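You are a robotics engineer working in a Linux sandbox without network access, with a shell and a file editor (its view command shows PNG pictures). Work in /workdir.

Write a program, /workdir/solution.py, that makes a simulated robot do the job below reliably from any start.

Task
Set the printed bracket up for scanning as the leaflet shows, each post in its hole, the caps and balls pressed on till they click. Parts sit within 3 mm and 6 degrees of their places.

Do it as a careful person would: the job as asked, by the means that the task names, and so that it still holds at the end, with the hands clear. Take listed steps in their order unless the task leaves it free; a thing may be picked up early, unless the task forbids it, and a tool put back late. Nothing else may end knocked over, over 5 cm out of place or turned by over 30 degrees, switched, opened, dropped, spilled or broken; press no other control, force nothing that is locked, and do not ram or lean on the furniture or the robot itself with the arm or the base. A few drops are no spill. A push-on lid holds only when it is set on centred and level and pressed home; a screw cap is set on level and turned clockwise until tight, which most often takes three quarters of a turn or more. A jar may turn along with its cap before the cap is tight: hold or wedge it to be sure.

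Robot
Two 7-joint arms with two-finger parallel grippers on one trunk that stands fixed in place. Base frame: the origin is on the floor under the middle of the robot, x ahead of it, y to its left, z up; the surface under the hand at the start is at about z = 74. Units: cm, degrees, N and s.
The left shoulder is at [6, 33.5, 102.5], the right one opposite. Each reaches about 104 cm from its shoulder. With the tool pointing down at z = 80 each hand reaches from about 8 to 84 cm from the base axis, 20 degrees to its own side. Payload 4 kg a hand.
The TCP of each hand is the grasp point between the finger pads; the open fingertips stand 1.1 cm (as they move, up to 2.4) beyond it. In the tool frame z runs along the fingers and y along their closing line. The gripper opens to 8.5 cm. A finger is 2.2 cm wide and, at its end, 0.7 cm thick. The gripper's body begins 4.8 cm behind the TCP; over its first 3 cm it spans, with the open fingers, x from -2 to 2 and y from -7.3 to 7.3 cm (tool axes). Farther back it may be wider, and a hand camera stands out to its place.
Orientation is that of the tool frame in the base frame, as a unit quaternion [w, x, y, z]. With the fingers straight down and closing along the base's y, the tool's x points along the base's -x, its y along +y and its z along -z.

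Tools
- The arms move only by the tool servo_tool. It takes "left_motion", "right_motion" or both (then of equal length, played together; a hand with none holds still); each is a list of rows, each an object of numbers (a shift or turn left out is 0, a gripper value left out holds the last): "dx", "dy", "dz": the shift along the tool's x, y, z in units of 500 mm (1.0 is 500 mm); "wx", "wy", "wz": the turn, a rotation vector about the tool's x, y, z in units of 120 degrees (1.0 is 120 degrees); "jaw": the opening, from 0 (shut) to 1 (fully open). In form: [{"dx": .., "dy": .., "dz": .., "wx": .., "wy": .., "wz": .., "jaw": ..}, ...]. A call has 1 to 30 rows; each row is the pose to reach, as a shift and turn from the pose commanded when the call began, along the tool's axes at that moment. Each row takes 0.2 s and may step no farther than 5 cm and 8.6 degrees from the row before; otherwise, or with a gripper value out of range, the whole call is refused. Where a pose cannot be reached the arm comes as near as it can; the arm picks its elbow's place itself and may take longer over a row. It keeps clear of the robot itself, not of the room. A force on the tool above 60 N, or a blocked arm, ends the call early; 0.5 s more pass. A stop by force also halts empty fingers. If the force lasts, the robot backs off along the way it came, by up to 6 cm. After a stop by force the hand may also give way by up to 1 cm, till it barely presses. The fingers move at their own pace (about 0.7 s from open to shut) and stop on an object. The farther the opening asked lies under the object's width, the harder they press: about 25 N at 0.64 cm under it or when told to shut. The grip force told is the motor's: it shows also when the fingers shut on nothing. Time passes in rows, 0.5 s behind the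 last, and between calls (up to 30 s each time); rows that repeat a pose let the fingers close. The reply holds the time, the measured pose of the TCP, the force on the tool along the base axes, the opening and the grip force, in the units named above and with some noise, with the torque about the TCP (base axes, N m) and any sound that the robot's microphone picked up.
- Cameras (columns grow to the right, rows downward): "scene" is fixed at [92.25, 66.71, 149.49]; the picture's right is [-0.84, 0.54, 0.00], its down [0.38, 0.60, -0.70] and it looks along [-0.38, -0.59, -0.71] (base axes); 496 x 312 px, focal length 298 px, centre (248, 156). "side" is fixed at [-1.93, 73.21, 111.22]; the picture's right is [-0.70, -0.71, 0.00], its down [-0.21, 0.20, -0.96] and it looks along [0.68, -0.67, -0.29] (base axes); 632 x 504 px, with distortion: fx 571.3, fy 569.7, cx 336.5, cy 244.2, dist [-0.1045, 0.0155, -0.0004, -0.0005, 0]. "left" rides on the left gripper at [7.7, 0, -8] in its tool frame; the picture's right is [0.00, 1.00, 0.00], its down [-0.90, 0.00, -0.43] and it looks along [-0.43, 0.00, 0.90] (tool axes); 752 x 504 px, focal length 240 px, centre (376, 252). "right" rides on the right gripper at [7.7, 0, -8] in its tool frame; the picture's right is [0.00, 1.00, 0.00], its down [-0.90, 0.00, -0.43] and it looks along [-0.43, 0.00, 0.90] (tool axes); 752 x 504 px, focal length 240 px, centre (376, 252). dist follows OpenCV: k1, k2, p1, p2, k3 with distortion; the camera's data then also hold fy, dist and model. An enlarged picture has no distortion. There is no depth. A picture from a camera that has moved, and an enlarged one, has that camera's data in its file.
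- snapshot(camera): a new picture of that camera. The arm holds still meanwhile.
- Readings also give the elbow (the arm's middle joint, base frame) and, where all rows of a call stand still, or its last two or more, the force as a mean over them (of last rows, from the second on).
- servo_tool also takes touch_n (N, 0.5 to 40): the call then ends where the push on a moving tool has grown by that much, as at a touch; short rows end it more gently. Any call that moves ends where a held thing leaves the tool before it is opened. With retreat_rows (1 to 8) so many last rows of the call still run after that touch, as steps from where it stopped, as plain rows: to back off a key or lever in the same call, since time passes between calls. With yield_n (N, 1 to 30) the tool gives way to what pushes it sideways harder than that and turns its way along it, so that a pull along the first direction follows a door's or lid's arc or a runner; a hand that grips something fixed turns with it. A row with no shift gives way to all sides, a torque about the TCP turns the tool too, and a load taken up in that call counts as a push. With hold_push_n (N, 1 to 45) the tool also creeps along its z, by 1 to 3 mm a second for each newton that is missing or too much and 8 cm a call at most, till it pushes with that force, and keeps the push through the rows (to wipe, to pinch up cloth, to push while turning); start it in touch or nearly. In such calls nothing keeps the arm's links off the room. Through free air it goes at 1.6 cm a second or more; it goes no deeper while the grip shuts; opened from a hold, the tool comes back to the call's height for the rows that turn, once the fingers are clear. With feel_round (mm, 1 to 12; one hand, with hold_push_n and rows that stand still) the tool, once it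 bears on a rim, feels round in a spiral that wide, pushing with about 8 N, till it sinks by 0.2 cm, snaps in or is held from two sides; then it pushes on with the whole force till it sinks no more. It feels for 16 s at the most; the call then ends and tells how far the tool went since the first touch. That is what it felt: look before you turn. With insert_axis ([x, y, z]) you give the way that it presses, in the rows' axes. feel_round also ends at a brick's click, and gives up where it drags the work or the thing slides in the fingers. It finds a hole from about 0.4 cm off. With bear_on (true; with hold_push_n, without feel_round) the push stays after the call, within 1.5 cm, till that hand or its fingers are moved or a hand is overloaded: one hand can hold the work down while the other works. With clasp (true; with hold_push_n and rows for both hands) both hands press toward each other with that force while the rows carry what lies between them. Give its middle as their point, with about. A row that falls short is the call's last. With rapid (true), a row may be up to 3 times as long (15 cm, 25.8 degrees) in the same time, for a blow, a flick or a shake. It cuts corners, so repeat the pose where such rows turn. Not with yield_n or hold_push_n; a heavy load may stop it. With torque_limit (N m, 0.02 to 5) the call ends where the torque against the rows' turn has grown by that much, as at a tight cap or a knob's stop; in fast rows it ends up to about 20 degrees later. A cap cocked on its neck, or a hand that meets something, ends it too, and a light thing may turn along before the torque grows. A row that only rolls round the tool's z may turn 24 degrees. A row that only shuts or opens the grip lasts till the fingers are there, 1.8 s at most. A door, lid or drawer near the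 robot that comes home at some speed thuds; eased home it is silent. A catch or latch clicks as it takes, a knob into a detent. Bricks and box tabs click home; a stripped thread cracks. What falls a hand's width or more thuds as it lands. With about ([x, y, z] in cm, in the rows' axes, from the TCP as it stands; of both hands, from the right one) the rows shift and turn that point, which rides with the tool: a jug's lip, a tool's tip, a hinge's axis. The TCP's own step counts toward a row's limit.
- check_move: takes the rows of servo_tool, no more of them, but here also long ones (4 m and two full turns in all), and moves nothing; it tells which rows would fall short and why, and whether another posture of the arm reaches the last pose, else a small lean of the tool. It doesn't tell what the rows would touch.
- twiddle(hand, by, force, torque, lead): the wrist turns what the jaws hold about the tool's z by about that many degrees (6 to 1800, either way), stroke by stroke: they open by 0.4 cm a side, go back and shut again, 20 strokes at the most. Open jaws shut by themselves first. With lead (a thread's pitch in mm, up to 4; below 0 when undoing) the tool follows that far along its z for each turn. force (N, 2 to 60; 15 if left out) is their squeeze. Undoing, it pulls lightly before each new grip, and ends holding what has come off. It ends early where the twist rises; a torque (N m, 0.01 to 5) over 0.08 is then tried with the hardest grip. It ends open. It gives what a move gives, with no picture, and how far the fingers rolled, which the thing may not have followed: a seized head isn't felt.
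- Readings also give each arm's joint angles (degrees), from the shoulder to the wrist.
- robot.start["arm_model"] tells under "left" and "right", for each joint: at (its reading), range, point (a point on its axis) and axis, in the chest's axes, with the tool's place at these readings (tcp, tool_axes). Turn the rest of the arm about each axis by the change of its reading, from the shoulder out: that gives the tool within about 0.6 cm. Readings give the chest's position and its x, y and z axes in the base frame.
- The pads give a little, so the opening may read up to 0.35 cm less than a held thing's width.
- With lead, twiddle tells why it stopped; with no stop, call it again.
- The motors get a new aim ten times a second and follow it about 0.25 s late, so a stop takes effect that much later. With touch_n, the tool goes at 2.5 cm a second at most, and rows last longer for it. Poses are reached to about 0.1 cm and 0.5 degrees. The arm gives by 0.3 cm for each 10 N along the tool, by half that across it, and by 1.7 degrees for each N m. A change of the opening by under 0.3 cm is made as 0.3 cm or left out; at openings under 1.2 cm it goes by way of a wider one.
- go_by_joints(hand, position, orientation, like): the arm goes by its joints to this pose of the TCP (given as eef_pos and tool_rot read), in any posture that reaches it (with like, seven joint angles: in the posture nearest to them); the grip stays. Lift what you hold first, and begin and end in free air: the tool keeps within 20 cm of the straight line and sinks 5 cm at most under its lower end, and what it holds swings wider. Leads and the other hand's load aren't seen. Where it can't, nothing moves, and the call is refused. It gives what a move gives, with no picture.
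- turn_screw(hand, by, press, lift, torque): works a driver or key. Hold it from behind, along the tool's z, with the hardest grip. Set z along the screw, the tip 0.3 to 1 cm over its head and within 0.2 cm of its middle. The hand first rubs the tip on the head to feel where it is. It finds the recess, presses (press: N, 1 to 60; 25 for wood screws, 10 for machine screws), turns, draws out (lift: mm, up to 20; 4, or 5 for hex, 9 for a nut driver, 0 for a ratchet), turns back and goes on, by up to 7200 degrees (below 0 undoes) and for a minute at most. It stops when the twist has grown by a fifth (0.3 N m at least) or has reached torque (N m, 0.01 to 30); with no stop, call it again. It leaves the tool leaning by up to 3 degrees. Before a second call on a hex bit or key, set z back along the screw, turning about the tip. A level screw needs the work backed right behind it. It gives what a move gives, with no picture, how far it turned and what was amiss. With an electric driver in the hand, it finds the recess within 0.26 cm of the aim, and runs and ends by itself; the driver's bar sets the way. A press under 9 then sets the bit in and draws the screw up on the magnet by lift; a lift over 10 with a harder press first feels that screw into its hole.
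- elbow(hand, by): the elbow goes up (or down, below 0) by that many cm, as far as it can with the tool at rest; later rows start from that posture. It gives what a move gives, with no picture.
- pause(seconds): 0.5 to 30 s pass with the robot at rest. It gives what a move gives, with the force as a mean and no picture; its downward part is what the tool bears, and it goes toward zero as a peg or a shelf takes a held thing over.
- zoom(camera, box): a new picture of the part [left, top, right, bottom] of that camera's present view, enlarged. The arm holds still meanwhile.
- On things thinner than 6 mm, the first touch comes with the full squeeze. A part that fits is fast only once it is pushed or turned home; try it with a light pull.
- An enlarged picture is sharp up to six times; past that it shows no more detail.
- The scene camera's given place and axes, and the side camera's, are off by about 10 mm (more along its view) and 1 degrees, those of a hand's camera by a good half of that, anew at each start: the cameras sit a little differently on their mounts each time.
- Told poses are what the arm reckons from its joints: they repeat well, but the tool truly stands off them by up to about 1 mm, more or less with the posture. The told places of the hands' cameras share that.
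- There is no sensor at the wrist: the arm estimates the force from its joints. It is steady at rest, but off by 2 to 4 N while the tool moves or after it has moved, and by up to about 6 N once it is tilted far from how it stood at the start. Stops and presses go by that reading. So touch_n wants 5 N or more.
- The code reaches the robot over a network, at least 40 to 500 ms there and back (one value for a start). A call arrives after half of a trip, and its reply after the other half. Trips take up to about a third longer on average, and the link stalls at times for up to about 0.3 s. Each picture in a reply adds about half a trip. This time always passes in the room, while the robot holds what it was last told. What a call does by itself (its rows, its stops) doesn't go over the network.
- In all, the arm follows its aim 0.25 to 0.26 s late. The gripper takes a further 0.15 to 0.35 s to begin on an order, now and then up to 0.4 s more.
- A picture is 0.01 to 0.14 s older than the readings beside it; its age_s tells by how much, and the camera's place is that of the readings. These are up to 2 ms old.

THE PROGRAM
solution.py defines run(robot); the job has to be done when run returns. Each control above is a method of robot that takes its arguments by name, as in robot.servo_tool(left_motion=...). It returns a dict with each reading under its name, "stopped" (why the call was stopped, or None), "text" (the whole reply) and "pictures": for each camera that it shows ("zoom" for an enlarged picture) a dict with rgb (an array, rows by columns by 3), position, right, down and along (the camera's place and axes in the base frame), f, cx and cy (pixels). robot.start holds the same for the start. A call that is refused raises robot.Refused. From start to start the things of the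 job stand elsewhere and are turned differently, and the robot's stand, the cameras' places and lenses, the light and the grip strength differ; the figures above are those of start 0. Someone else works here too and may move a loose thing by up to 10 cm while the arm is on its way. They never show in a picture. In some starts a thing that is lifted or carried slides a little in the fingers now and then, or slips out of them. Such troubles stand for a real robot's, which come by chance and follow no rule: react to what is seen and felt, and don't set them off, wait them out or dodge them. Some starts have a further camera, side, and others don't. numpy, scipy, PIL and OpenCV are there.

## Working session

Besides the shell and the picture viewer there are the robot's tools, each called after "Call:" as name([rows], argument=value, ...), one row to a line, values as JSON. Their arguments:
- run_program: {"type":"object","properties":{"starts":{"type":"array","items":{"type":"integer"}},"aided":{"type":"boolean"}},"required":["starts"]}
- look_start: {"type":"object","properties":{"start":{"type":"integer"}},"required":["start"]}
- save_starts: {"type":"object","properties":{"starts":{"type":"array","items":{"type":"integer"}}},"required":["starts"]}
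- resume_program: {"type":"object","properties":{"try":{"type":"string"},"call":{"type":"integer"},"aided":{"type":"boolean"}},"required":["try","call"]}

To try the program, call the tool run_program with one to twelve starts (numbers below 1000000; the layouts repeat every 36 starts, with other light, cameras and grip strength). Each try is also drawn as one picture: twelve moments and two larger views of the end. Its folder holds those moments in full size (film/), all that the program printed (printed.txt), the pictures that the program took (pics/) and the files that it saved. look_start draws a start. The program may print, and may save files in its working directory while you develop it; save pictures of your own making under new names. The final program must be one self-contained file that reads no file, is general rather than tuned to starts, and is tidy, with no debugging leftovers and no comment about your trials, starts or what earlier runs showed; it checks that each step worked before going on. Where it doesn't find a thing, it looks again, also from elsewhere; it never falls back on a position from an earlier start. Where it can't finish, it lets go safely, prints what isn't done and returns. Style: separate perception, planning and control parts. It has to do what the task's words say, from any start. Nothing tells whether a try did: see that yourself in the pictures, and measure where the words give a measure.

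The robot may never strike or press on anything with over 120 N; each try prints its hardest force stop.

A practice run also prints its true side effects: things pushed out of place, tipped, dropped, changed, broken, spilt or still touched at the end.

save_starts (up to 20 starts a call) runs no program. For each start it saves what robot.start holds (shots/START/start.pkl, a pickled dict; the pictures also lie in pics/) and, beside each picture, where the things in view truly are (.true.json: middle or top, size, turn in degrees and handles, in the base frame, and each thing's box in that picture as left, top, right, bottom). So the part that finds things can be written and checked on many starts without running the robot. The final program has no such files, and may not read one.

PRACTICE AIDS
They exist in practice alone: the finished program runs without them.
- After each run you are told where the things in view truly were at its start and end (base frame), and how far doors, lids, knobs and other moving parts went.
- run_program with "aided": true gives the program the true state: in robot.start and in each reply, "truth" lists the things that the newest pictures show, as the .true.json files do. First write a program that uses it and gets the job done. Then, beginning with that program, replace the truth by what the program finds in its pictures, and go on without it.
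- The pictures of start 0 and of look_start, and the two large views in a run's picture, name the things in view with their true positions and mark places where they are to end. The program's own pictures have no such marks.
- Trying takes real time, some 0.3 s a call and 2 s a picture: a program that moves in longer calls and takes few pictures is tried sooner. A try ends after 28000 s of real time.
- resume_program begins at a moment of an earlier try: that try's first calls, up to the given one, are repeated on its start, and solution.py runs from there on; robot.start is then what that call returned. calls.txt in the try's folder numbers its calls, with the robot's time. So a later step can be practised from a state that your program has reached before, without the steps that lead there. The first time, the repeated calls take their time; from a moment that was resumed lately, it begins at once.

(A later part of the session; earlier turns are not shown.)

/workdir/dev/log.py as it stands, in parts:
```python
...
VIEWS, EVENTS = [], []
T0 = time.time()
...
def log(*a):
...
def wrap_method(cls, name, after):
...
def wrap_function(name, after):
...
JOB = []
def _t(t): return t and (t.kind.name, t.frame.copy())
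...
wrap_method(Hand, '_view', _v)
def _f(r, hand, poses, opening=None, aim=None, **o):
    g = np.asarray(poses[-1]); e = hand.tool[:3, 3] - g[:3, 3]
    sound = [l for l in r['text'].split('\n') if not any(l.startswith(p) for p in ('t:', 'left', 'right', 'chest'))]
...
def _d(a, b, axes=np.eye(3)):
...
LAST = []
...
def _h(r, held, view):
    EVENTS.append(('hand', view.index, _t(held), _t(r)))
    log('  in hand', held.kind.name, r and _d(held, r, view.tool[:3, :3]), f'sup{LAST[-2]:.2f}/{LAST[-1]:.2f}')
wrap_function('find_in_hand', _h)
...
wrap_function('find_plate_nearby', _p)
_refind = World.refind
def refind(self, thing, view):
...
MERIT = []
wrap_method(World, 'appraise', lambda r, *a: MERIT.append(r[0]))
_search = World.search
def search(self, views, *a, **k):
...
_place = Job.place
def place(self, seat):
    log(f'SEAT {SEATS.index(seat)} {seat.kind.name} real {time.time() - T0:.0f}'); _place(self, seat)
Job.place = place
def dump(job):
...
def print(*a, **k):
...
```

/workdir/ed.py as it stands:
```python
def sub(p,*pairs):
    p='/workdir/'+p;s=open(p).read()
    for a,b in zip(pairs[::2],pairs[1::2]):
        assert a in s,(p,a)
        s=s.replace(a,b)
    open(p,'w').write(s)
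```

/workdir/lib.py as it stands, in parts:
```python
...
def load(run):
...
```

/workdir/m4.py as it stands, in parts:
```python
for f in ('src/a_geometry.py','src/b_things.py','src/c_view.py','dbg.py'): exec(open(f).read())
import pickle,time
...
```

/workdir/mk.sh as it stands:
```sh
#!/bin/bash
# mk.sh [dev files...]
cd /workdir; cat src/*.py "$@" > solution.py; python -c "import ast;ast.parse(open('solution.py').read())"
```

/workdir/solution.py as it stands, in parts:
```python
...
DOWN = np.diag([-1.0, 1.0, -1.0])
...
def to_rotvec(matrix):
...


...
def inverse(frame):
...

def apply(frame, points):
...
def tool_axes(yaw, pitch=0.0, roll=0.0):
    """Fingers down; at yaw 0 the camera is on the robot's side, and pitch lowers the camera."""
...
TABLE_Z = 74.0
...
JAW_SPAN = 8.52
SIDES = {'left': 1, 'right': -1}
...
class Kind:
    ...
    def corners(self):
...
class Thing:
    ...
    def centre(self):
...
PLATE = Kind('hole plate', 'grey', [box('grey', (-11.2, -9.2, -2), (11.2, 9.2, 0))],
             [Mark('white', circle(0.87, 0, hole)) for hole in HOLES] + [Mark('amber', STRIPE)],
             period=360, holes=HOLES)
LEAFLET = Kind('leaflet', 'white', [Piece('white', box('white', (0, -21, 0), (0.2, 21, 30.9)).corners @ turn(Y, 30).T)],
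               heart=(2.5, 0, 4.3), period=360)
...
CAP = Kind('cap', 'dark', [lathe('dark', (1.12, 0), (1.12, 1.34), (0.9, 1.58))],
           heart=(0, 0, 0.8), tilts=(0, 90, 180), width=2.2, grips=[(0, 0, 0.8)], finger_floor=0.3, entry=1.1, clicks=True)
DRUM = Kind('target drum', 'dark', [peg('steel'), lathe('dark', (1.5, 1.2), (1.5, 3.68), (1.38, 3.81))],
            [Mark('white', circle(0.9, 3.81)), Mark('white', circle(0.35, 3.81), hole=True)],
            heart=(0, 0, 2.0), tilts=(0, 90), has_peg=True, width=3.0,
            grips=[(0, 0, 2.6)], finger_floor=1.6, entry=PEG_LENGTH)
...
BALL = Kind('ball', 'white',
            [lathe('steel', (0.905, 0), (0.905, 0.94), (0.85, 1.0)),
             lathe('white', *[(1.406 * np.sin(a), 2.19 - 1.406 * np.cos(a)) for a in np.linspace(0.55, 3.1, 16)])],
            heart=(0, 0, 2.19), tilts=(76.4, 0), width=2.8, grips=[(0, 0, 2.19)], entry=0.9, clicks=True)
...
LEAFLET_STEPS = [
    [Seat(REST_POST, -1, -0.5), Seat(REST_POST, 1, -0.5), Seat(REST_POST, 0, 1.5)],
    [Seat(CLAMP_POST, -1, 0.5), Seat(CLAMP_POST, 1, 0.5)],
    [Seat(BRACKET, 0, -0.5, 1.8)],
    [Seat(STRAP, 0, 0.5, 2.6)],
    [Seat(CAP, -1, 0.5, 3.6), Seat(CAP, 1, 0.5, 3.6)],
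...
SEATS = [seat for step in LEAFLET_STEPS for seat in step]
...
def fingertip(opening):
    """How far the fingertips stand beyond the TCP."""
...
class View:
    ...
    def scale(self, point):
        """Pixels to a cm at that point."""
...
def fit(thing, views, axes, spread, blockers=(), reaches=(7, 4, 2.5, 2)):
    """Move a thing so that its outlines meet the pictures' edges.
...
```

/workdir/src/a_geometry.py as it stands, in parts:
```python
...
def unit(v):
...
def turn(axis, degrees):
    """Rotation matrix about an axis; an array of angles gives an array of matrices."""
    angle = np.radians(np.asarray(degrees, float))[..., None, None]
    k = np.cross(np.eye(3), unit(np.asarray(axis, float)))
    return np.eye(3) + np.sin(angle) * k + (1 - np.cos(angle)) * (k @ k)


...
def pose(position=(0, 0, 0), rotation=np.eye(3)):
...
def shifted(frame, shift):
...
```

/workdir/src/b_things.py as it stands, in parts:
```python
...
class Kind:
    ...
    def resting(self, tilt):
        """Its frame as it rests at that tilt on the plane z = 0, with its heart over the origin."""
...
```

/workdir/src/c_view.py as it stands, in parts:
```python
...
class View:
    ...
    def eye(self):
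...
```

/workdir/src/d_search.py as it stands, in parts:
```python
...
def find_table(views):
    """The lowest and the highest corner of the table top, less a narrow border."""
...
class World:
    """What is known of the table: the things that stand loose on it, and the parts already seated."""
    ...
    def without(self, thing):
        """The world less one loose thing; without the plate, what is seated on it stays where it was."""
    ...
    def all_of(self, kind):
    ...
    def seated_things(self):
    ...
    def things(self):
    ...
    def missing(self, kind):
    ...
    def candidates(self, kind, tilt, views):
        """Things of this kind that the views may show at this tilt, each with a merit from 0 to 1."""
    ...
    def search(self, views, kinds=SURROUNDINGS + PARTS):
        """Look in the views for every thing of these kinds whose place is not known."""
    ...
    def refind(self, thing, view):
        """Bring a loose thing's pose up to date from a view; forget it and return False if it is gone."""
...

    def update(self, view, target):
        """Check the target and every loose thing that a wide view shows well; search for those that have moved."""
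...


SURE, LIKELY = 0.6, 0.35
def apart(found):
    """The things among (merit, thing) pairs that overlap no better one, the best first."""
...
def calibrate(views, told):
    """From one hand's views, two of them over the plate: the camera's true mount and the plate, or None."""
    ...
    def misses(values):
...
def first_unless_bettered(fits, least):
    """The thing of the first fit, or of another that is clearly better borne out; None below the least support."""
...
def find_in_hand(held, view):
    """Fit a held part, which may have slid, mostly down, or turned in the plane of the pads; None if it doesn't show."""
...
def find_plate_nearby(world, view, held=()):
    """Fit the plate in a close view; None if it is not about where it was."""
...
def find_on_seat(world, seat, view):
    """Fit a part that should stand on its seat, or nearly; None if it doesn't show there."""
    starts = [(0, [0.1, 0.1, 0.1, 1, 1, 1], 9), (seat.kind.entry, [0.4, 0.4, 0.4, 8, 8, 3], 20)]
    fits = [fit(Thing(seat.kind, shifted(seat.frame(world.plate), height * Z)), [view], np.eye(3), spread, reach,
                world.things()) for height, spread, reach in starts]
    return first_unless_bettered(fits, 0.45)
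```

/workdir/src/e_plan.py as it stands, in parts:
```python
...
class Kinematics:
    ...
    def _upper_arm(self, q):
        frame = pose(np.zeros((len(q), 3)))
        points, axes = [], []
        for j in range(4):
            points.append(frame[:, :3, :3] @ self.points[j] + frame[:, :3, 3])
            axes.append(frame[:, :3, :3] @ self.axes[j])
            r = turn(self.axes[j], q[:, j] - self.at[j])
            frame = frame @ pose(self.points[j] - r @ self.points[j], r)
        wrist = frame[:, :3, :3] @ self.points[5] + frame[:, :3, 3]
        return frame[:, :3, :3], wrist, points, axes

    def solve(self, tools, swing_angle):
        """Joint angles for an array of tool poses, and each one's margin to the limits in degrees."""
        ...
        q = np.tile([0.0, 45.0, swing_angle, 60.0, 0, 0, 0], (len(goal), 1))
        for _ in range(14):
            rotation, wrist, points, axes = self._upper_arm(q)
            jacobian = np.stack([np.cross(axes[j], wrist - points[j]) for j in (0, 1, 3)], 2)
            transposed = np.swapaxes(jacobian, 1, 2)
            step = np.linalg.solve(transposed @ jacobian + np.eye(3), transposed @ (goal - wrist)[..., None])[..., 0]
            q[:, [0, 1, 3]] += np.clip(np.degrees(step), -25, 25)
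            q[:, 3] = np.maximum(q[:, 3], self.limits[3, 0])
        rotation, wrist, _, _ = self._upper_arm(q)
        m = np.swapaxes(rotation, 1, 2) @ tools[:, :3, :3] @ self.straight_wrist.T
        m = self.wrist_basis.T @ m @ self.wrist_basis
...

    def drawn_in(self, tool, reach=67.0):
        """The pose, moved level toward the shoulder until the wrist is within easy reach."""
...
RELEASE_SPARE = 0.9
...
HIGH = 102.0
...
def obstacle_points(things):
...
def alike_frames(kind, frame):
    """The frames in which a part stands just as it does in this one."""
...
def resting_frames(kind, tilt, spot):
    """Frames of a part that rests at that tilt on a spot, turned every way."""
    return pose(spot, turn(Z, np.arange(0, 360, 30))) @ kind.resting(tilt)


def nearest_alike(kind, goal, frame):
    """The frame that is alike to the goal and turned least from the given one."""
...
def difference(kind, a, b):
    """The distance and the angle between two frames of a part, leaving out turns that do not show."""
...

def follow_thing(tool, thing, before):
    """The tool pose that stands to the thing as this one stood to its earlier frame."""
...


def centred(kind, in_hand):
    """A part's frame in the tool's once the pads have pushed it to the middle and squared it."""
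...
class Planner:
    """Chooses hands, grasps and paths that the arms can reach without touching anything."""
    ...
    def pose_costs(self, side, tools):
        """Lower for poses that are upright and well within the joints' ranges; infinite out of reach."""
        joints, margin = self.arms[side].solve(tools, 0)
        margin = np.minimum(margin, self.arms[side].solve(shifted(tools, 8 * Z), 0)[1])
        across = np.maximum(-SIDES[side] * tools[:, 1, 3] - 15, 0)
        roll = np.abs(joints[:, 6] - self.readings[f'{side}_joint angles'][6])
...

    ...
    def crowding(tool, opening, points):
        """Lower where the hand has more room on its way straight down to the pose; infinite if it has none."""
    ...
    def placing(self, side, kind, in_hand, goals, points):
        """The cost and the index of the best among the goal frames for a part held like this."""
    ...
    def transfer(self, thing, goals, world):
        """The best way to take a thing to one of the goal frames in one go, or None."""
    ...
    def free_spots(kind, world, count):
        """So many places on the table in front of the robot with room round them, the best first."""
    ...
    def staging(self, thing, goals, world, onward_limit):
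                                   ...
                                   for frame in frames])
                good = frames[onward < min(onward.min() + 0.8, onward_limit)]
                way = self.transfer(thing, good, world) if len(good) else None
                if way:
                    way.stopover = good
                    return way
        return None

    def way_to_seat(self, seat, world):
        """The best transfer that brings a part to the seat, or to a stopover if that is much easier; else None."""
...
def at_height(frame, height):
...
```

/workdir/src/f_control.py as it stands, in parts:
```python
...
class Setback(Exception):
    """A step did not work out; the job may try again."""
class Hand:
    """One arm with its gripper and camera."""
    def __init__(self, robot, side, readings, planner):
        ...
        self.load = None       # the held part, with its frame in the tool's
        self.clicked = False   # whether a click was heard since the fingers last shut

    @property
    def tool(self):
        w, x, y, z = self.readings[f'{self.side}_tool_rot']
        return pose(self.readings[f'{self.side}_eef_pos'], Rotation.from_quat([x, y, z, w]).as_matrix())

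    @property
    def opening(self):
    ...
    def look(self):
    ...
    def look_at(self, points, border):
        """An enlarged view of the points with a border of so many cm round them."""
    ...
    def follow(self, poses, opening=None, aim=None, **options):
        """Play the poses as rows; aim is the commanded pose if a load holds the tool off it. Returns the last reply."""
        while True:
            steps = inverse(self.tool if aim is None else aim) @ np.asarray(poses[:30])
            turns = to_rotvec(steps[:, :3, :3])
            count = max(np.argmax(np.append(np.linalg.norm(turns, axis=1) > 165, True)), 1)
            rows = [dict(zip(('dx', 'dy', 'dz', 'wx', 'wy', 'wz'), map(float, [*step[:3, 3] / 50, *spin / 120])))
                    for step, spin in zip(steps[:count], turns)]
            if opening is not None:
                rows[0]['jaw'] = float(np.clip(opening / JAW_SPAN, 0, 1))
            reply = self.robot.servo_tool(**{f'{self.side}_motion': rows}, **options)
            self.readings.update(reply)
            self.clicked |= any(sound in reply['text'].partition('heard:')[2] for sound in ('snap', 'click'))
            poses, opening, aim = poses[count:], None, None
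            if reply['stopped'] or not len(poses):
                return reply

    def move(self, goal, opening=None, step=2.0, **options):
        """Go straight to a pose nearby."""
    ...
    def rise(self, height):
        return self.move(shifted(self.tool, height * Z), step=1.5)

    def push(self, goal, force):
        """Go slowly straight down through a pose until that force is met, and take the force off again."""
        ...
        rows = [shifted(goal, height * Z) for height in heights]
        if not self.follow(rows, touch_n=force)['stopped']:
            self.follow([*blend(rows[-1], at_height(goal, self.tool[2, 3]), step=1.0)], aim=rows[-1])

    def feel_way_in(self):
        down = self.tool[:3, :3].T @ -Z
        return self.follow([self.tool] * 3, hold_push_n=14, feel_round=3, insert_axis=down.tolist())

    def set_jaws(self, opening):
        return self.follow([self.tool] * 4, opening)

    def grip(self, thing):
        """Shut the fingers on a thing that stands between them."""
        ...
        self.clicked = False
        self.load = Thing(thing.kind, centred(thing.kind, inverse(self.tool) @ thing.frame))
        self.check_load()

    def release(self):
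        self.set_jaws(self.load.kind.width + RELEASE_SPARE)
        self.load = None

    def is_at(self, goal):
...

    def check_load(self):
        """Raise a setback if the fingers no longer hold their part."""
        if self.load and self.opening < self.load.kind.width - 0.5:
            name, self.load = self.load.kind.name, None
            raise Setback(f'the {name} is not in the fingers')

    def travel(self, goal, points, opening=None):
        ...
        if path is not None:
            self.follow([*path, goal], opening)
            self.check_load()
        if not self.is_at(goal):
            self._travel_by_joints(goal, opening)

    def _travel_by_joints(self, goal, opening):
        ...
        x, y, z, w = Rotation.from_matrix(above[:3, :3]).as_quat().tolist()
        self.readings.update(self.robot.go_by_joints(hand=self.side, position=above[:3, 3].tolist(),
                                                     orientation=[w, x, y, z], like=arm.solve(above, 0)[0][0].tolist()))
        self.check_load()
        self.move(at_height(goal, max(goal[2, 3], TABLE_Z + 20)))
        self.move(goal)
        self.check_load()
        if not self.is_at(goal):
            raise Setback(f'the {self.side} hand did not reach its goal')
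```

```bash
cd /workdir && python - <<'E'
from ed import sub
sub('src/e_plan.py',
'''                good = frames[onward < min(onward.min() + 0.8, onward_limit)]
                way = self.transfer(thing, good, world) if len(good) else None
                if way:
                    way.stopover = good
''','''                good = [alike_frames(kind, frame) for frame in frames[onward < min(onward.min() + 0.8, onward_limit)]]
                way = self.transfer(thing, np.concatenate(good), world) if good else None
                if way:
                    way.stopover = np.concatenate(good)
''',
'''    return pose(spot, turn(Z, np.arange(0, 360, 30))) @ kind.resting(tilt)''',
'''    return pose(spot, turn(Z, np.arange(0, 360, 30 if tilt or kind.period else 360))) @ kind.resting(tilt)''')
E
export OMP_NUM_THREADS=1 OPENBLAS_NUM_THREADS=1; python -m cProfile -s cumtime tplan.py 3 8 | head -32 | cut -c1-150
```

```text
3 26s ball:r3.9/30 [STAGE ball [80. -5.] r1.1/20 20s] ball:r3.4/38 -
8 43s [STAGE rest post [68. 21.] l0.6/0 29s] restp:l5.3/30 brack:l5.2/38 ball:r5.0/45 ball:r4.8/20 -
         75044776 function calls (75026135 primitive calls) in 69.522 seconds

   Ordered by: cumulative time

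   ncalls  tottime  percall  cumtime  percall filename:lineno(function)
    541/1    0.009    0.000   69.524   69.524 {built-in method builtins.exec}
        1    0.002    0.002   69.524   69.524 tplan.py:1(<module>)
       32    0.000    0.000   68.711    2.147 e_plan.py:273(way_to_seat)
       72    0.068    0.001   68.552    0.952 e_plan.py:223(transfer)
     2923    0.079    0.000   61.082    0.021 e_plan.py:204(placing)
     3071    0.161    0.000   52.598    0.017 e_plan.py:186(pose_costs)
     6142    3.219    0.001   52.269    0.009 e_plan.py:35(solve)
 1217/736    0.000    0.000   47.178    0.064 {built-in method builtins.next}
        4    0.000    0.000   47.177   11.794 e_plan.py:282(<genexpr>)
        2    0.001    0.001   47.177   23.588 e_plan.py:255(staging)
    92130    6.426    0.000   34.976    0.000 e_plan.py:24(_upper_arm)
   656518    7.554    0.000   26.673    0.000 numeric.py:1556(cross)
   392866    5.237    0.000   26.363    0.000 a_geometry.py:28(turn)
14075/12656    0.032    0.000   21.574    0.002 {built-in method builtins.min}
       78    0.001    0.000   21.528    0.276 e_plan.py:277(<genexpr>)
  1969580    4.641    0.000   17.298    0.000 numeric.py:1482(moveaxis)
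    10670    1.149    0.000   12.337    0.001 e_plan.py:196(crowding)
  3939160    6.722    0.000   10.669    0.000 numeric.py:1420(normalize_axis_tuple)
    10670    4.991    0.000   10.377    0.001 e_plan.py:82(clearance)
       74    0.018    0.000    5.904    0.080 e_plan.py:216(ways_to_grip)
   457286    1.760    0.000    4.590    0.000 _linalg.py:2623(norm)
   586482    4.058    0.000    4.058    0.000 {method 'reduce' of 'numpy.ufunc' objects}
   528140    1.903    0.000    4.010    0.000 a_geometry.py:43(pose)
   410180    1.077    0.000    3.308    0.000 a_geometry.py:24(unit)
       74    0.235    0.003    2.246    0.030 e_plan.py:101(grasps)
```

```bash
cd /workdir && python - <<'E'
from ed import sub
sub('src/a_geometry.py',
'''    k = np.cross(np.eye(3), unit(np.asarray(axis, float)))
''','''    x, y, z = unit(np.asarray(axis, float))
    k = np.array([[0, -z, y], [z, 0, -x], [-y, x, 0]])
''')
sub('src/e_plan.py',
'''        frame = pose(np.zeros((len(q), 3)))
        points, axes = [], []
        for j in range(4):
            points.append(frame[:, :3, :3] @ self.points[j] + frame[:, :3, 3])
            axes.append(frame[:, :3, :3] @ self.axes[j])
            r = turn(self.axes[j], q[:, j] - self.at[j])
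            frame = frame @ pose(self.points[j] - r @ self.points[j], r)
        wrist = frame[:, :3, :3] @ self.points[5] + frame[:, :3, 3]
        return frame[:, :3, :3], wrist, points, axes
''','''        """The forearm's turn, the wrist's place, and how that place moves with the joints 1, 2 and 4."""
        rotation, point = np.tile(np.eye(3), (len(q), 1, 1)), np.tile(self.points[0], (len(q), 1))
        points, axes = [], []
        for j, following in enumerate((1, 2, 3, 5)):
            points.append(point)
            axes.append(rotation @ self.axes[j])
            rotation = rotation @ turn(self.axes[j], q[:, j] - self.at[j])
            point = point + rotation @ (self.points[following] - self.points[j])
        return rotation, point, np.cross(axes, point - np.array(points))[[0, 1, 3]].transpose(1, 0, 2)
''',
'''            rotation, wrist, points, axes = self._upper_arm(q)
            jacobian = np.stack([np.cross(axes[j], wrist - points[j]) for j in (0, 1, 3)], 2)
            transposed = np.swapaxes(jacobian, 1, 2)
            step = np.linalg.solve(transposed @ jacobian + np.eye(3), transposed @ (goal - wrist)[..., None])[..., 0]
''','''            _, wrist, slopes = self._upper_arm(q)
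            step = np.linalg.solve(slopes @ np.swapaxes(slopes, 1, 2) + np.eye(3), slopes @ (goal - wrist)[..., None])[..., 0]
''',
"        for _ in range(14):\n","        for _ in range(10):\n",
"        rotation, wrist, _, _ = self._upper_arm(q)\n","        rotation, wrist, _ = self._upper_arm(q)\n",
'''        joints, margin = self.arms[side].solve(tools, 0)
        margin = np.minimum(margin, self.arms[side].solve(shifted(tools, 8 * Z), 0)[1])
''','''        joints, margin = self.arms[side].solve([tools, shifted(tools, 8 * Z)], 0)
        joints, margin = joints[:len(tools)], margin.reshape(2, -1).min(0)
''')
E
export OMP_NUM_THREADS=1 OPENBLAS_NUM_THREADS=1; (timeout 560 python tplan.py $(seq 0 17) > /tmp/a.txt & timeout 560 python tplan.py $(seq 18 35) > /tmp/b.txt; wait; cat /tmp/a.txt /tmp/b.txt | sed -E 's/ ball:[lr][34]\.[0-9]\/[0-9]+//g')
```

```text
0 6s restp:l2.7/30 [STAGE ball [ 49. -26.] r1.8/0 4s] -
1 2s -
2 3s ball:l5.4/38 -
3 10s [STAGE ball [80. -5.] r1.1/20 8s] -
4 3s short:l3.0/20 ball:l5.5/38 ball:r5.5/39 -
5 1s -
6 6s [STAGE ball [ 75. -20.] r0.5/10 5s] -
7 2s clamp:l2.7/30 strap:r2.3/15 -
8 10s [STAGE rest post [68. 21.] l0.6/0 7s] restp:l5.3/30 brack:l5.2/38 ball:r5.0/45 -
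9 3s -
10 3s -
11 6s [STAGE ball [ 72. -21.] r1.0/10 4s] -
12 2s -
13 2s restp:l2.6/30 strap:r2.5/10 -
14 1s cap:l2.3/30 -
15 5s [STAGE ball [78. -1.] l1.2/20 3s] -
16 2s -
17 11s [STAGE rest post [64. 28.] l2.3/0 8s] restp:l5.3/38 -
18 5s longs:r2.3/30 [STAGE ball [ 83. -25.] r1.1/20 3s] -
19 2s -
20 14s [STAGE rest post [56. 24.] l6.7/32 10s] restp:l5.0/45 -
21 9s [STAGE ball [76. 10.] l4.3/23 4s] [STAGE ball [ 77. -27.] r0.6/10 4s] -
22 2s ball:r5.3/39 -
23 6s [STAGE ball [ 75. -24.] r0.7/10 4s] -
24 7s restp:l2.0/30 cap:r2.5/20 targe:r2.3/30 [STAGE ball [ 70. -33.] r0.6/10 5s] -
25 1s -
26 5s longs:r2.7/30 [STAGE ball [ 77. -28.] r0.4/10 3s] -
27 5s [STAGE ball [77. -5.] l1.2/20 4s] -
28 1s ball:r5.4/10 -
29 30s [STAGE clamp post [55. 28.] l5.3/38 9s] [STAGE ball [ 72. -10.] r0.5/10 10s] [STAGE ball [ 34. -35.] r1.7/10 8s] -
30 5s [STAGE ball [82.  1.] l2.0/20 3s] -
31 5s [STAGE ball [ 78. -20.] r0.5/10 3s] -
32 12s [STAGE ball [ 36. -29.] r1.2/10 10s] -
33 1s -
34 2s strap:r2.0/15 -
35 9s [STAGE ball [ 72. -16.] r0.2/0 4s] [STAGE ball [ 58. -46.] r1.4/10 3s] -
```

```bash
cd /workdir && python - <<'E'
from ed import sub
sub('src/f_control.py',
'''        self.clicked = False   # whether a click was heard since the fingers last shut
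''','''        self.clicked = False   # whether a click was heard since the last push began
''',
'''        """Play the poses as rows; aim is the commanded pose if a load holds the tool off it. Returns the last reply."""
        while True:
            steps = inverse(self.tool if aim is None else aim) @ np.asarray(poses[:30])
            turns = to_rotvec(steps[:, :3, :3])
            count = max(np.argmax(np.append(np.linalg.norm(turns, axis=1) > 165, True)), 1)
            rows = [dict(zip(('dx', 'dy', 'dz', 'wx', 'wy', 'wz'), map(float, [*step[:3, 3] / 50, *spin / 120])))
                    for step, spin in zip(steps[:count], turns)]
            if opening is not None:
                rows[0]['jaw'] = float(np.clip(opening / JAW_SPAN, 0, 1))
            reply = self.robot.servo_tool(**{f'{self.side}_motion': rows}, **options)
            self.readings.update(reply)
            self.clicked |= any(sound in reply['text'].partition('heard:')[2] for sound in ('snap', 'click'))
            poses, opening, aim = poses[count:], None, None
            if reply['stopped'] or not len(poses):
                return reply
''','''        """Go through the poses; returns whether the touch that the options ask for ended the move.

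        aim is the commanded pose, if a force holds the tool off it.
        """
        while len(poses):
            steps = inverse(self.tool if aim is None else aim) @ np.asarray(poses[:30])
            turns = to_rotvec(steps[:, :3, :3])
            count = max(np.argmax(np.append(np.linalg.norm(turns, axis=1) > 165, True)), 1)
            rows = [dict(zip(('dx', 'dy', 'dz', 'wx', 'wy', 'wz'), map(float, [*step[:3, 3] / 50, *spin / 120])))
                    for step, spin in zip(steps[:count], turns)]
            if opening is not None:
                rows[0]['jaw'] = float(np.clip(opening / JAW_SPAN, 0, 1))
            stopped = self._note(self.robot.servo_tool(**{f'{self.side}_motion': rows}, **options))
            if stopped and not options:
                raise Setback(f'the {self.side} hand was stopped: {stopped}')
            if stopped:
                return True
            poses, opening, aim = poses[count:], None, None
        return False

    def _note(self, reply):
        """Take in the readings and sounds of a move; returns why it was stopped, if it was."""
        self.readings.update(reply)
        self.clicked |= any(sound in reply['text'].partition('heard:')[2] for sound in ('snap', 'click'))
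        self._check_load()
        return reply['stopped']
''',
'''        return self.move(shifted(self.tool, height * Z), step=1.5)
''','''        self.move(shifted(self.tool, height * Z), step=1.5)
''',
'''        if not self.follow(rows, touch_n=force)['stopped']:
''','''        self.clicked = False
        if not self.follow(rows, touch_n=force):
''',
"        return self.follow([self.tool] * 3, hold_push_n=14,","        self.follow([self.tool] * 3, hold_push_n=14,",
"        return self.follow([self.tool] * 4, opening)","        self.follow([self.tool] * 4, opening)",
'''        self.clicked = False
        self.load = Thing(thing.kind, centred(thing.kind, inverse(self.tool) @ thing.frame))
        self.check_load()

    def release(self):
        self.set_jaws(self.load.kind.width + RELEASE_SPARE)
        self.load = None
''','''        self.load = Thing(thing.kind, centred(thing.kind, inverse(self.tool) @ thing.frame))
        self._check_load()

    def release(self):
        width, self.load = max(self.load.kind.width, self.opening), None
        self.set_jaws(width + RELEASE_SPARE)
''',
'''    def check_load(self):
        """Raise a setback if the fingers no longer hold their part."""
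        if self.load and self.opening < self.load.kind.width - 0.5:
            name, self.load = self.load.kind.name, None
            raise''','''    def _check_load(self):
        """If the opening does not fit the part that should be held, let go and raise a setback."""
        if self.load and abs(self.opening - self.load.kind.width) > 0.5:
            name = self.load.kind.name
            self.release()
            raise''',
'''            self.follow([*path, goal], opening)
            self.check_load()
''','''            self.follow([*path, goal], opening)
''',
'''        self.readings.update(self.robot.go_by_joints(hand=self.side, position=above[:3, 3].tolist(),
                                                     orientation=[w, x, y, z], like=arm.solve(above, 0)[0][0].tolist()))
        self.check_load()
''','''        self._note(self.robot.go_by_joints(hand=self.side, position=above[:3, 3].tolist(), orientation=[w, x, y, z],
                                           like=arm.solve(above, 0)[0][0].tolist()))
''',
'''        self.move(goal)
        self.check_load()
''','''        self.move(goal)
''')
sub('src/d_search.py',
'''    starts = [(0, [0.1, 0.1, 0.1, 1, 1, 1], 9), (seat.kind.entry, [0.4, 0.4, 0.4, 8, 8, 3], 20)]
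    fits = [fit(Thing(seat.kind, shifted(seat.frame(world.plate), height * Z)), [view], np.eye(3), spread, reach,
                world.things()) for height, spread, reach in starts]
    return first_unless_bettered(fits, 0.45)
''','''    plate = find_plate_nearby(world, view) or world.plate
    others = [Thing(other.kind, other.frame(plate)) for other in world.seated if other is not seat]
    starts = [(0, [0.1, 0.1, 0.1, 1, 1, 1], max(0.2 * view.scale(plate.centre), 4)),
              (seat.kind.entry, [0.4, 0.4, 0.4, 8, 8, 3], 20)]
    fits = [fit(Thing(seat.kind, shifted(seat.frame(plate), height * Z)), [view], np.eye(3), spread, reach, others)
            for height, spread, reach in starts]
    thing = first_unless_bettered(fits, 0.45)
    return thing and Thing(seat.kind, world.plate.frame @ inverse(plate.frame) @ thing.frame)
''')
E
cat > src/g_job.py <<'E'


# =============================================================================
# The job
# =============================================================================

HOVER = 7.0
TOUCH, SEATING_PUSH, CLICK_PUSH = 8.0, 14.0, 36.0
ATTEMPTS = 7
LOOKOUTS = [(x, out * y, out * yaw) for out in SIDES.values()
            for x, y, yaw in ((48, 14, 0), (66, 14, 180), (70, 40, 180), (45, 42, 0), (62, 30, 90))]


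class Job:
    """Finds the parts and seats them one by one."""

    def __init__(self, robot):
        readings = dict(robot.start)
        self.planner = Planner(readings)
        self.hands = {side: Hand(robot, side, readings, self.planner) for side in SIDES}
        self.hand = self.hands['left']   # the hand at work
        self.world = World()
        self.origin = None               # where the held part was taken from
        self.clicked = set()             # the seats at which a click was heard
        self.troubles = (Setback, robot.Refused)

    # ---- getting about

    def use(self, side):
        """Work with this hand from now on, with the other one out of its way."""
        if self.hand.side != side and self.hand.load:
            return
        self.hand = self.hands[side]
        for other in self.hands.values():
            if other is not self.hand:
                self.park(other)

    def go(self, goal, opening=None):
        self.hand.travel(goal, obstacle_points(self.world.things()), opening)

    def park(self, hand):
        place = np.array([38.0, 52.0 * SIDES[hand.side], HIGH])
        if np.linalg.norm(hand.tool[:3, 3] - place) > 3:
            tools = pose(place, tool_axes(np.arange(0, 360, 15)))
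            wrist = self.planner.arms[hand.side].solve(tools, 0)[0][:, 6]
            goal = tools[np.argmin(np.abs(wrist - np.clip(hand.joints[6], -110, 110)))]
            hand.travel(goal, obstacle_points(self.world.things()))

    # ---- finding things

    def wide_view(self):
        self.world.carried = self.hand.load and self.hand.load.kind
        return self.hand.look()

    def look_from(self, x, y, yaw, side=None):
        """A wide view from high over a place on the table."""
        self.use(side or ('left' if y > 0 else 'right'))
        out = SIDES[self.hand.side]
        tool = pose((np.clip(x, 38, 70), out * np.clip(out * y, -20, 50), 98), tool_axes(yaw))
        self.go(self.planner.arms[self.hand.side].drawn_in(tool), None if self.hand.load else JAW_SPAN)
        return self.wide_view()

    def find_landmarks(self, views):
        """Find the leaflet and the plate roughly, in views whose cameras are not calibrated yet."""
        self.world = World()
        for kind in (LEAFLET, PLATE):
            found = [item for view in views for item in self.world.candidates(kind, 0, [view]) if item[0] > LIKELY]
            self.world.loose += apart(found)[:1]

    def survey(self, attempt):
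        """Calibrate both cameras on the plate and find everything on the table."""
        if attempt:
            self.find_landmarks([self.look_from(55, 14 * out, 60 * attempt) for out in SIDES.values()])
        else:
            self.find_landmarks([hand.first_view for hand in self.hands.values()])
        if not self.world.plate:
            raise Setback('the plate is not in sight')
        views = [view for side in SIDES for view in self.survey_side(side, 10 * attempt)]
        self.world = World([self.world.plate], table=find_table(views))
        self.world.search(views)

    def survey_side(self, side, spin):
        hand, out = self.hands[side], SIDES[side]
        x, y, _ = self.world.plate.centre
        stations = [(x - 3, y + 3 * out, 0), (x + 3, y + 2 * out, 90 * out), (x + 1, y + 12 * out, 180),
                    (70, 38 * out, 180), (58, 33 * out, 90 * out)]
        views = [self.look_from(x, y, yaw + spin, side) for x, y, yaw in stations] + [hand.first_view]
        result = calibrate(views, hand.mount)
        if not result:
            raise Setback(f'the {side} camera could not be calibrated')
        hand.mount, plate = result
        self.world.plate.frame = plate.frame
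        return views

    def seek(self, kind):
        """Look over the table, first from where the hand is and then from ever farther, for a thing of this kind."""
        x, y, _ = self.hand.tool[:3, 3]
        lookouts = [(x, y, 0), (x, y, 180)] + sorted(LOOKOUTS, key=lambda place: np.hypot(place[0] - x, place[1] - y))
        views = []
        while not self.world.all_of(kind):
            if len(views) == len(lookouts):
                raise Setback(f'no {kind.name} is in sight')
            views.append(self.look_from(*lookouts[len(views)]))
            self.world.search(views[-1:])
            if len(views) > 1:
                self.world.search(views)

    def close_view(self, seat):
        return self.hand.look_at(apply(seat.frame(self.world.plate), seat.kind.corners), 2.5)

    # ---- taking a part

    def approach(self, seat):
        """Hover over a part for the seat until a look from there bears the plan out."""
        for _ in range(6):
            self.seek(PLATE)
            self.seek(seat.kind)
            way = self.planner.way_to_seat(seat, self.world)
            if not way:
                for thing in self.world.all_of(seat.kind):
                    x, y, _ = thing.centre
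                    self.world.refind(thing, self.look_from(x, y, 180 * (x > 60)))
                raise Setback(f'there is no way to take a {seat.kind.name}')
            thing, planned = way.thing, way.thing.frame
            self.use(way.side)
            self.go(shifted(way.grasp, HOVER * Z), way.opening)
            self.world.update(self.wide_view(), thing)
            if thing in self.world.loose and self.world.refind(thing, self.hand.look_at(thing.skin, 1.5)):
                shift, angle = difference(thing.kind, planned, thing.frame)
                way.grasp = follow_thing(way.grasp, thing, planned)
                points = obstacle_points(self.world.without(thing).things())
                if shift < 1 and angle < 10 and self.planner.crowding(way.grasp, way.opening, points) < np.inf:
                    return way
        raise Setback(f'the {seat.kind.name} does not stay where it was seen')

    def pick(self, way):
        hand, thing, planned = self.hand, way.thing, way.thing.frame
        hand.move(shifted(way.grasp, (HOVER - 1.5) * Z))
        if hand.move(way.grasp, touch_n=TOUCH):
            raise Setback(f'the hand met something over the {thing.kind.name}')
        in_sight = self.world.refind(thing, hand.look_at(thing.skin, 1.5))
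        if not in_sight or difference(thing.kind, planned, thing.frame)[0] > 0.4:
            raise Setback(f'the {thing.kind.name} is not between the fingers')
        self.world.loose.remove(thing)
        self.origin = thing.frame
        hand.grip(thing)
        hand.rise(3.0)

    def fetch(self, seat):
        """Get a part for the seat into a hand, by way of stopovers where it lies badly."""
        for _ in range(4):
            way = self.approach(seat)
            self.pick(way)
            if way.stopover is None:
                return
            self.set_down(way.stopover)
        raise Setback(f'the {seat.kind.name} does not come to lie well')

    # ---- putting a part down

    def tool_for(self, part, goals):
        """The best pose of the tool for bringing a part, given in the tool's frame, to one of the goal frames."""
        points = obstacle_points(self.world.things())
        _, best = self.planner.placing(self.hand.side, part.kind, part.frame, goals, points)
        if best is None:
            raise Setback(f'the {part.kind.name} cannot be put in place as it is held')
        return goals[best] @ inverse(part.frame)

    def set_down(self, goals):
        """Put the held part down in one of the goal frames."""
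        hand = self.hand
        goal = self.tool_for(hand.load, goals)
        self.go(shifted(goal, 3 * Z))
        hand.move(shifted(goal, 1.5 * Z), step=1.0)
        hand.push(goal, TOUCH)
        self.world.loose.append(Thing(hand.load.kind, goal @ hand.load.frame))
        hand.release()
        hand.rise(HOVER)

    def put_back(self):
        """Put the held part where it came from, or else on a free spot."""
        kind = self.hand.load.kind
        try:
            self.set_down(alike_frames(kind, self.origin))
        except Setback:
            if not self.hand.load:
                raise
            frames = [frame for spot in self.planner.free_spots(kind, self.world, 3) for tilt in kind.tilts
                      for frame in resting_frames(kind, tilt, spot)]
            self.set_down(np.concatenate([alike_frames(kind, frame) for frame in frames]))

    def sight_seat(self, seat):
        """From one close view of the held part and its seat: the pose of the tool that would seat it."""
        hand = self.hand
        view = hand.look_at(np.array([*hand.held.skin, *apply(seat.frame(self.world.plate), seat.kind.corners)]), 2.5)
        held = find_in_hand(hand.held, view)
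        if not held:
            raise Setback(f'the {seat.kind.name} does not show in the fingers')
        hand.load.frame = inverse(hand.tool) @ held.frame
        plate = find_plate_nearby(self.world, view, [held]) or self.world.plate
        return nearest_alike(seat.kind, seat.frame(plate), held.frame) @ inverse(hand.load.frame)

    def line_up(self, seat):
        """Hold the part straight over its seat; returns the pose of the tool that would seat it."""
        hand, above = self.hand, (seat.kind.entry + 2.0) * Z
        for _ in range(4):
            self.seek(PLATE)
            frame = seat.frame(self.world.plate)
            self.go(shifted(self.tool_for(hand.load, alike_frames(seat.kind, frame)), above))
            self.world.update(self.wide_view(), self.world.plate)
            if self.world.plate and difference(seat.kind, frame, seat.frame(self.world.plate))[0] < 1:
                goal = self.sight_seat(seat)
                if hand.is_at(shifted(goal, above)):
                    return goal
        raise Setback(f'the {seat.kind.name} does not stay lined up')

    def insert(self, seat):
        """Bring the held part down into its seat and let go of it there."""
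        hand, kind = self.hand, seat.kind
        goal = self.line_up(seat)
        hand.move(shifted(goal, (kind.entry + 0.3) * Z), step=1.0)
        hand.push(goal, SEATING_PUSH)
        if not hand.clicked and hand.tool[2, 3] > goal[2, 3] + (0.6 if kind.clicks else 0.3):
            hand.feel_way_in()
        if kind.clicks and hand.clicked:
            self.clicked.add(seat)
        else:
            miss = (self.sight_seat(seat) @ hand.load.frame)[:3, 3] - hand.held.frame[:3, 3]
            if np.linalg.norm(miss[:2]) > 0.35 or miss[2] < -0.6:
                raise Setback(f'the {kind.name} did not go into its seat')
        hand.release()
        hand.rise(HOVER)

    def check_seat(self, seat):
        """See whether the seat holds its part; one that stands there askew counts as loose."""
        thing = find_on_seat(self.world, seat, self.close_view(seat))
        self.world.seated = [other for other in self.world.seated if other is not seat]
        if thing and sits_on(seat, thing, self.world.plate):
            self.world.seated.append(seat)
            return True
        self.clicked.discard(seat)
        self.world.loose += [thing] if thing else []
        return False

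    def press_home(self, seat):
        """Press a cap or ball from above with shut fingertips until it clicks or takes the full push twice."""
        hand, kind = self.hand, seat.kind
        under_tips = Thing(kind, pose((0, 0, fingertip(0) + kind.corners[:, 2].max() + 0.3), DOWN))
        goal = shifted(self.tool_for(under_tips, alike_frames(kind, seat.frame(self.world.plate))), -0.3 * Z)
        self.go(shifted(goal, 3 * Z), 0)
        for _ in range(2):
            if seat not in self.clicked:
                hand.move(shifted(goal, 0.8 * Z), step=1.0)
                hand.push(goal, CLICK_PUSH)
            if hand.clicked:
                self.clicked.add(seat)
        hand.move(shifted(goal, 4 * Z), kind.width + 2)

    # ---- the steps in their order

    def place(self, seat, attempt):
        if attempt:
            self.back_off(seat)
        if self.hand.load and attempt in (2, 4):
            self.put_back()
        if seat not in self.world.seated:
            if not self.hand.load:
                self.fetch(seat)
            self.insert(seat)
            if not self.check_seat(seat):
                raise Setback(f'the {seat.kind.name} does not stand on its seat')
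        if seat.kind.clicks and seat not in self.clicked:
            self.press_home(seat)
            if not self.check_seat(seat):
                raise Setback(f'the {seat.kind.name} came off under the push')

    def lift_clear(self):
        tool = self.hand.tool
        if tool[2, 3] < TABLE_Z + 18:
            self.hand.move(at_height(tool, min(tool[2, 3] + HOVER, TABLE_Z + 20)), step=1.5)

    def back_off(self, seat):
        """After a setback, lift the hand clear and see how things stand; a lost part may have fallen into its seat."""
        self.lift_clear()
        view, plate = self.wide_view(), self.world.plate
        if plate and self.world.missing(seat.kind) > 0:
            if np.linalg.norm((seat.frame(plate) - self.hand.tool)[:2, 3]) < 6:
                self.check_seat(seat)
        self.world.update(view)

    def inspect(self, attempt):
        """Look the fixture over; a topmost part that shows on its seat from no side counts as not seated."""
        doubtful = [seat for seat in self.world.seated if seat.kind in (CAP, DRUM, BALL)]
        self.seek(PLATE)
        plate = self.world.plate
        for yaw in (0, 180, 90):
            if doubtful:
                self.look_from(*plate.centre[:2], yaw + 20 * attempt)
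                view = self.hand.look_at(obstacle_points([plate, *self.world.seated_things()]), 0)
                doubtful = [seat for seat in doubtful
                            if not ((thing := find_on_seat(self.world, seat, view)) and sits_on(seat, thing, plate))]
        self.world.seated = [seat for seat in self.world.seated if seat not in doubtful]
        self.clicked -= set(doubtful)

    def withdraw(self, attempt):
        """Put down what is still held and take the hands clear."""
        self.lift_clear()
        if self.hand.load:
            self.put_back()
        for hand in self.hands.values():
            self.park(hand)

    def persist(self, step, *details):
        """Try a step until it works; returns whether it did."""
        for attempt in range(ATTEMPTS):
            try:
                step(*details, attempt)
                return True
            except self.troubles as trouble:
                print(f'Setback: {trouble}.')
        return False

    def assemble(self):
        """Seat the parts in the leaflet's order, as far as that works, and once more what the last look misses."""
        for _ in range(2):
            for seat in SEATS:
                if seat not in self.world.seated and not self.persist(self.place, seat):
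                    return
            self.persist(self.inspect)
            if len(self.world.seated) == len(SEATS):
                return

    def report(self):
        for number, step in enumerate(LEAFLET_STEPS, 1):
            for seat in step:
                if seat not in self.world.seated:
                    print(f'Not done: step {number}, a {seat.kind.name} is not on its seat.')
                elif seat.kind.clicks and seat not in self.clicked:
                    print(f'Not sure: step {number}, a {seat.kind.name} was pressed on, but no click was heard.')
        print(f'{len(self.world.seated)} of {len(SEATS)} parts are on their seats.')


def run(robot):
    job = Job(robot)
    try:
        if job.persist(job.survey):
            job.assemble()
    finally:
        job.persist(job.withdraw)
        job.report()
E
python - <<'E'
import sys;sys.path.insert(0,'/workdir')
from ed import sub
sub('src/d_search.py',"    def update(self, view, target):","    def update(self, view, target=None):")
sub('src/e_plan.py','''def follow_thing(''','''def sits_on(seat, thing, plate):
    shift, angle = difference(seat.kind, thing.frame, seat.frame(plate))
    return shift < 0.45 and angle < 7


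def follow_thing(''')
sub('dev/log.py',
'''def _f(r, hand, poses, opening=None, aim=None, **o):
''','''REPLY = [None]
_note = Hand._note
def note(self, reply):
    REPLY[0] = reply
    if self.load and abs(reply[self.side + '_width'] - self.load.kind.width) > .5: log('    LOST', reply[self.side + '_eef_pos'], reply[self.side + '_width'], reply['stopped'], reply['text'].partition('heard:')[2][:40])
    return _note(self, reply)
Hand._note = note
def _f(r, hand, poses, opening=None, aim=None, **o):
    r = REPLY[0]
''',
'''def place(self, seat):
    log(f'SEAT {SEATS.index(seat)} {seat.kind.name} real {time.time() - T0:.0f}'); _place(self, seat)''',
'''def place(self, seat, attempt):
    log(f'SEAT {SEATS.index(seat)} {seat.kind.name} #{attempt} real {time.time() - T0:.0f}'); _place(self, seat, attempt)''',
"f'sup{LAST[-2]:.2f}/{LAST[-1]:.2f}')","'sup' + '/'.join(f'{x:.2f}' for x in LAST[-4:]))",
"_refind = World.refind",'''def _s(r, world, seat, view):
    t = Thing(seat.kind, seat.frame(world.plate))
    EVENTS.append(('seat', view.index, _t(t), _t(r)))
    log('  on seat', seat.kind.name, r and _d(t, r), f'sup{LAST[-2]:.2f}/{LAST[-1]:.2f}')
wrap_function('find_on_seat', _s)
_refind = World.refind''',
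"wrap_method(World, 'appraise', lambda r, *a: MERIT.append(r[0]))","wrap_method(World, 'appraise', lambda r, *a: MERIT.append(r[0]))\nwrap_method(Job, '__init__', lambda r, job, robot: JOB.append(job))")
E
cat > dev/full.py <<'E'
_run = run
def run(robot):
    try:
        _run(robot)
    except Exception:
        print(traceback.format_exc())
    print('real', round(time.time() - T0))
    dump(JOB[0])
E
cat > dev/part.py <<'E'
ONLY = [3, 7, 10, 11, 12, 13, 14, 15]
def assemble(self):
    for i in ONLY:
        if not self.persist(self.place, SEATS[i]): return
    self.persist(self.inspect)
Job.assemble = assemble
E
./mk.sh dev/log.py dev/part.py dev/full.py; python -m pyflakes solution.py 2>/dev/null | head
```

```text
(no output)
```

```bash
cd /workdir && ls && wc -l src/*.py dev/*.py && cat mk.sh && cat dev/part.py dev/full.py
```

```text
arm0.py
base.py
c1.py
c2.py
col.py
dbg.py
dev
dims.py
e1.py
e2.py
e3.py
ed.py
kin.py
lg.sh
lib.py
m1.py
m2.py
m3.py
m4.py
m5.py
mk.sh
mont.py
pics
runs
shots
solution.py
src
start0
t1.py
t2.py
t3.py
thand.py
tplan.py
tplate.py
tref.py
truth.py
tseat.py
tsurv.py
v
worlds.pkl
   96 src/a_geometry.py
  240 src/b_things.py
  248 src/c_view.py
  334 src/d_search.py
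  325 src/e_plan.py
  159 src/f_control.py
  350 src/g_job.py
    8 dev/full.py
   90 dev/log.py
    6 dev/part.py
    9 dev/survey.py
 1865 total
#!/bin/bash
# mk.sh [dev files...]
cd /workdir; cat src/*.py "$@" > solution.py; python -c "import ast;ast.parse(open('solution.py').read())"
ONLY = [3, 7, 10, 11, 12, 13, 14, 15]
def assemble(self):
    for i in ONLY:
        if not self.persist(self.place, SEATS[i]): return
    self.persist(self.inspect)
Job.assemble = assemble
_run = run
def run(robot):
    try:
        _run(robot)
    except Exception:
        print(traceback.format_exc())
    print('real', round(time.time() - T0))
    dump(JOB[0])
```

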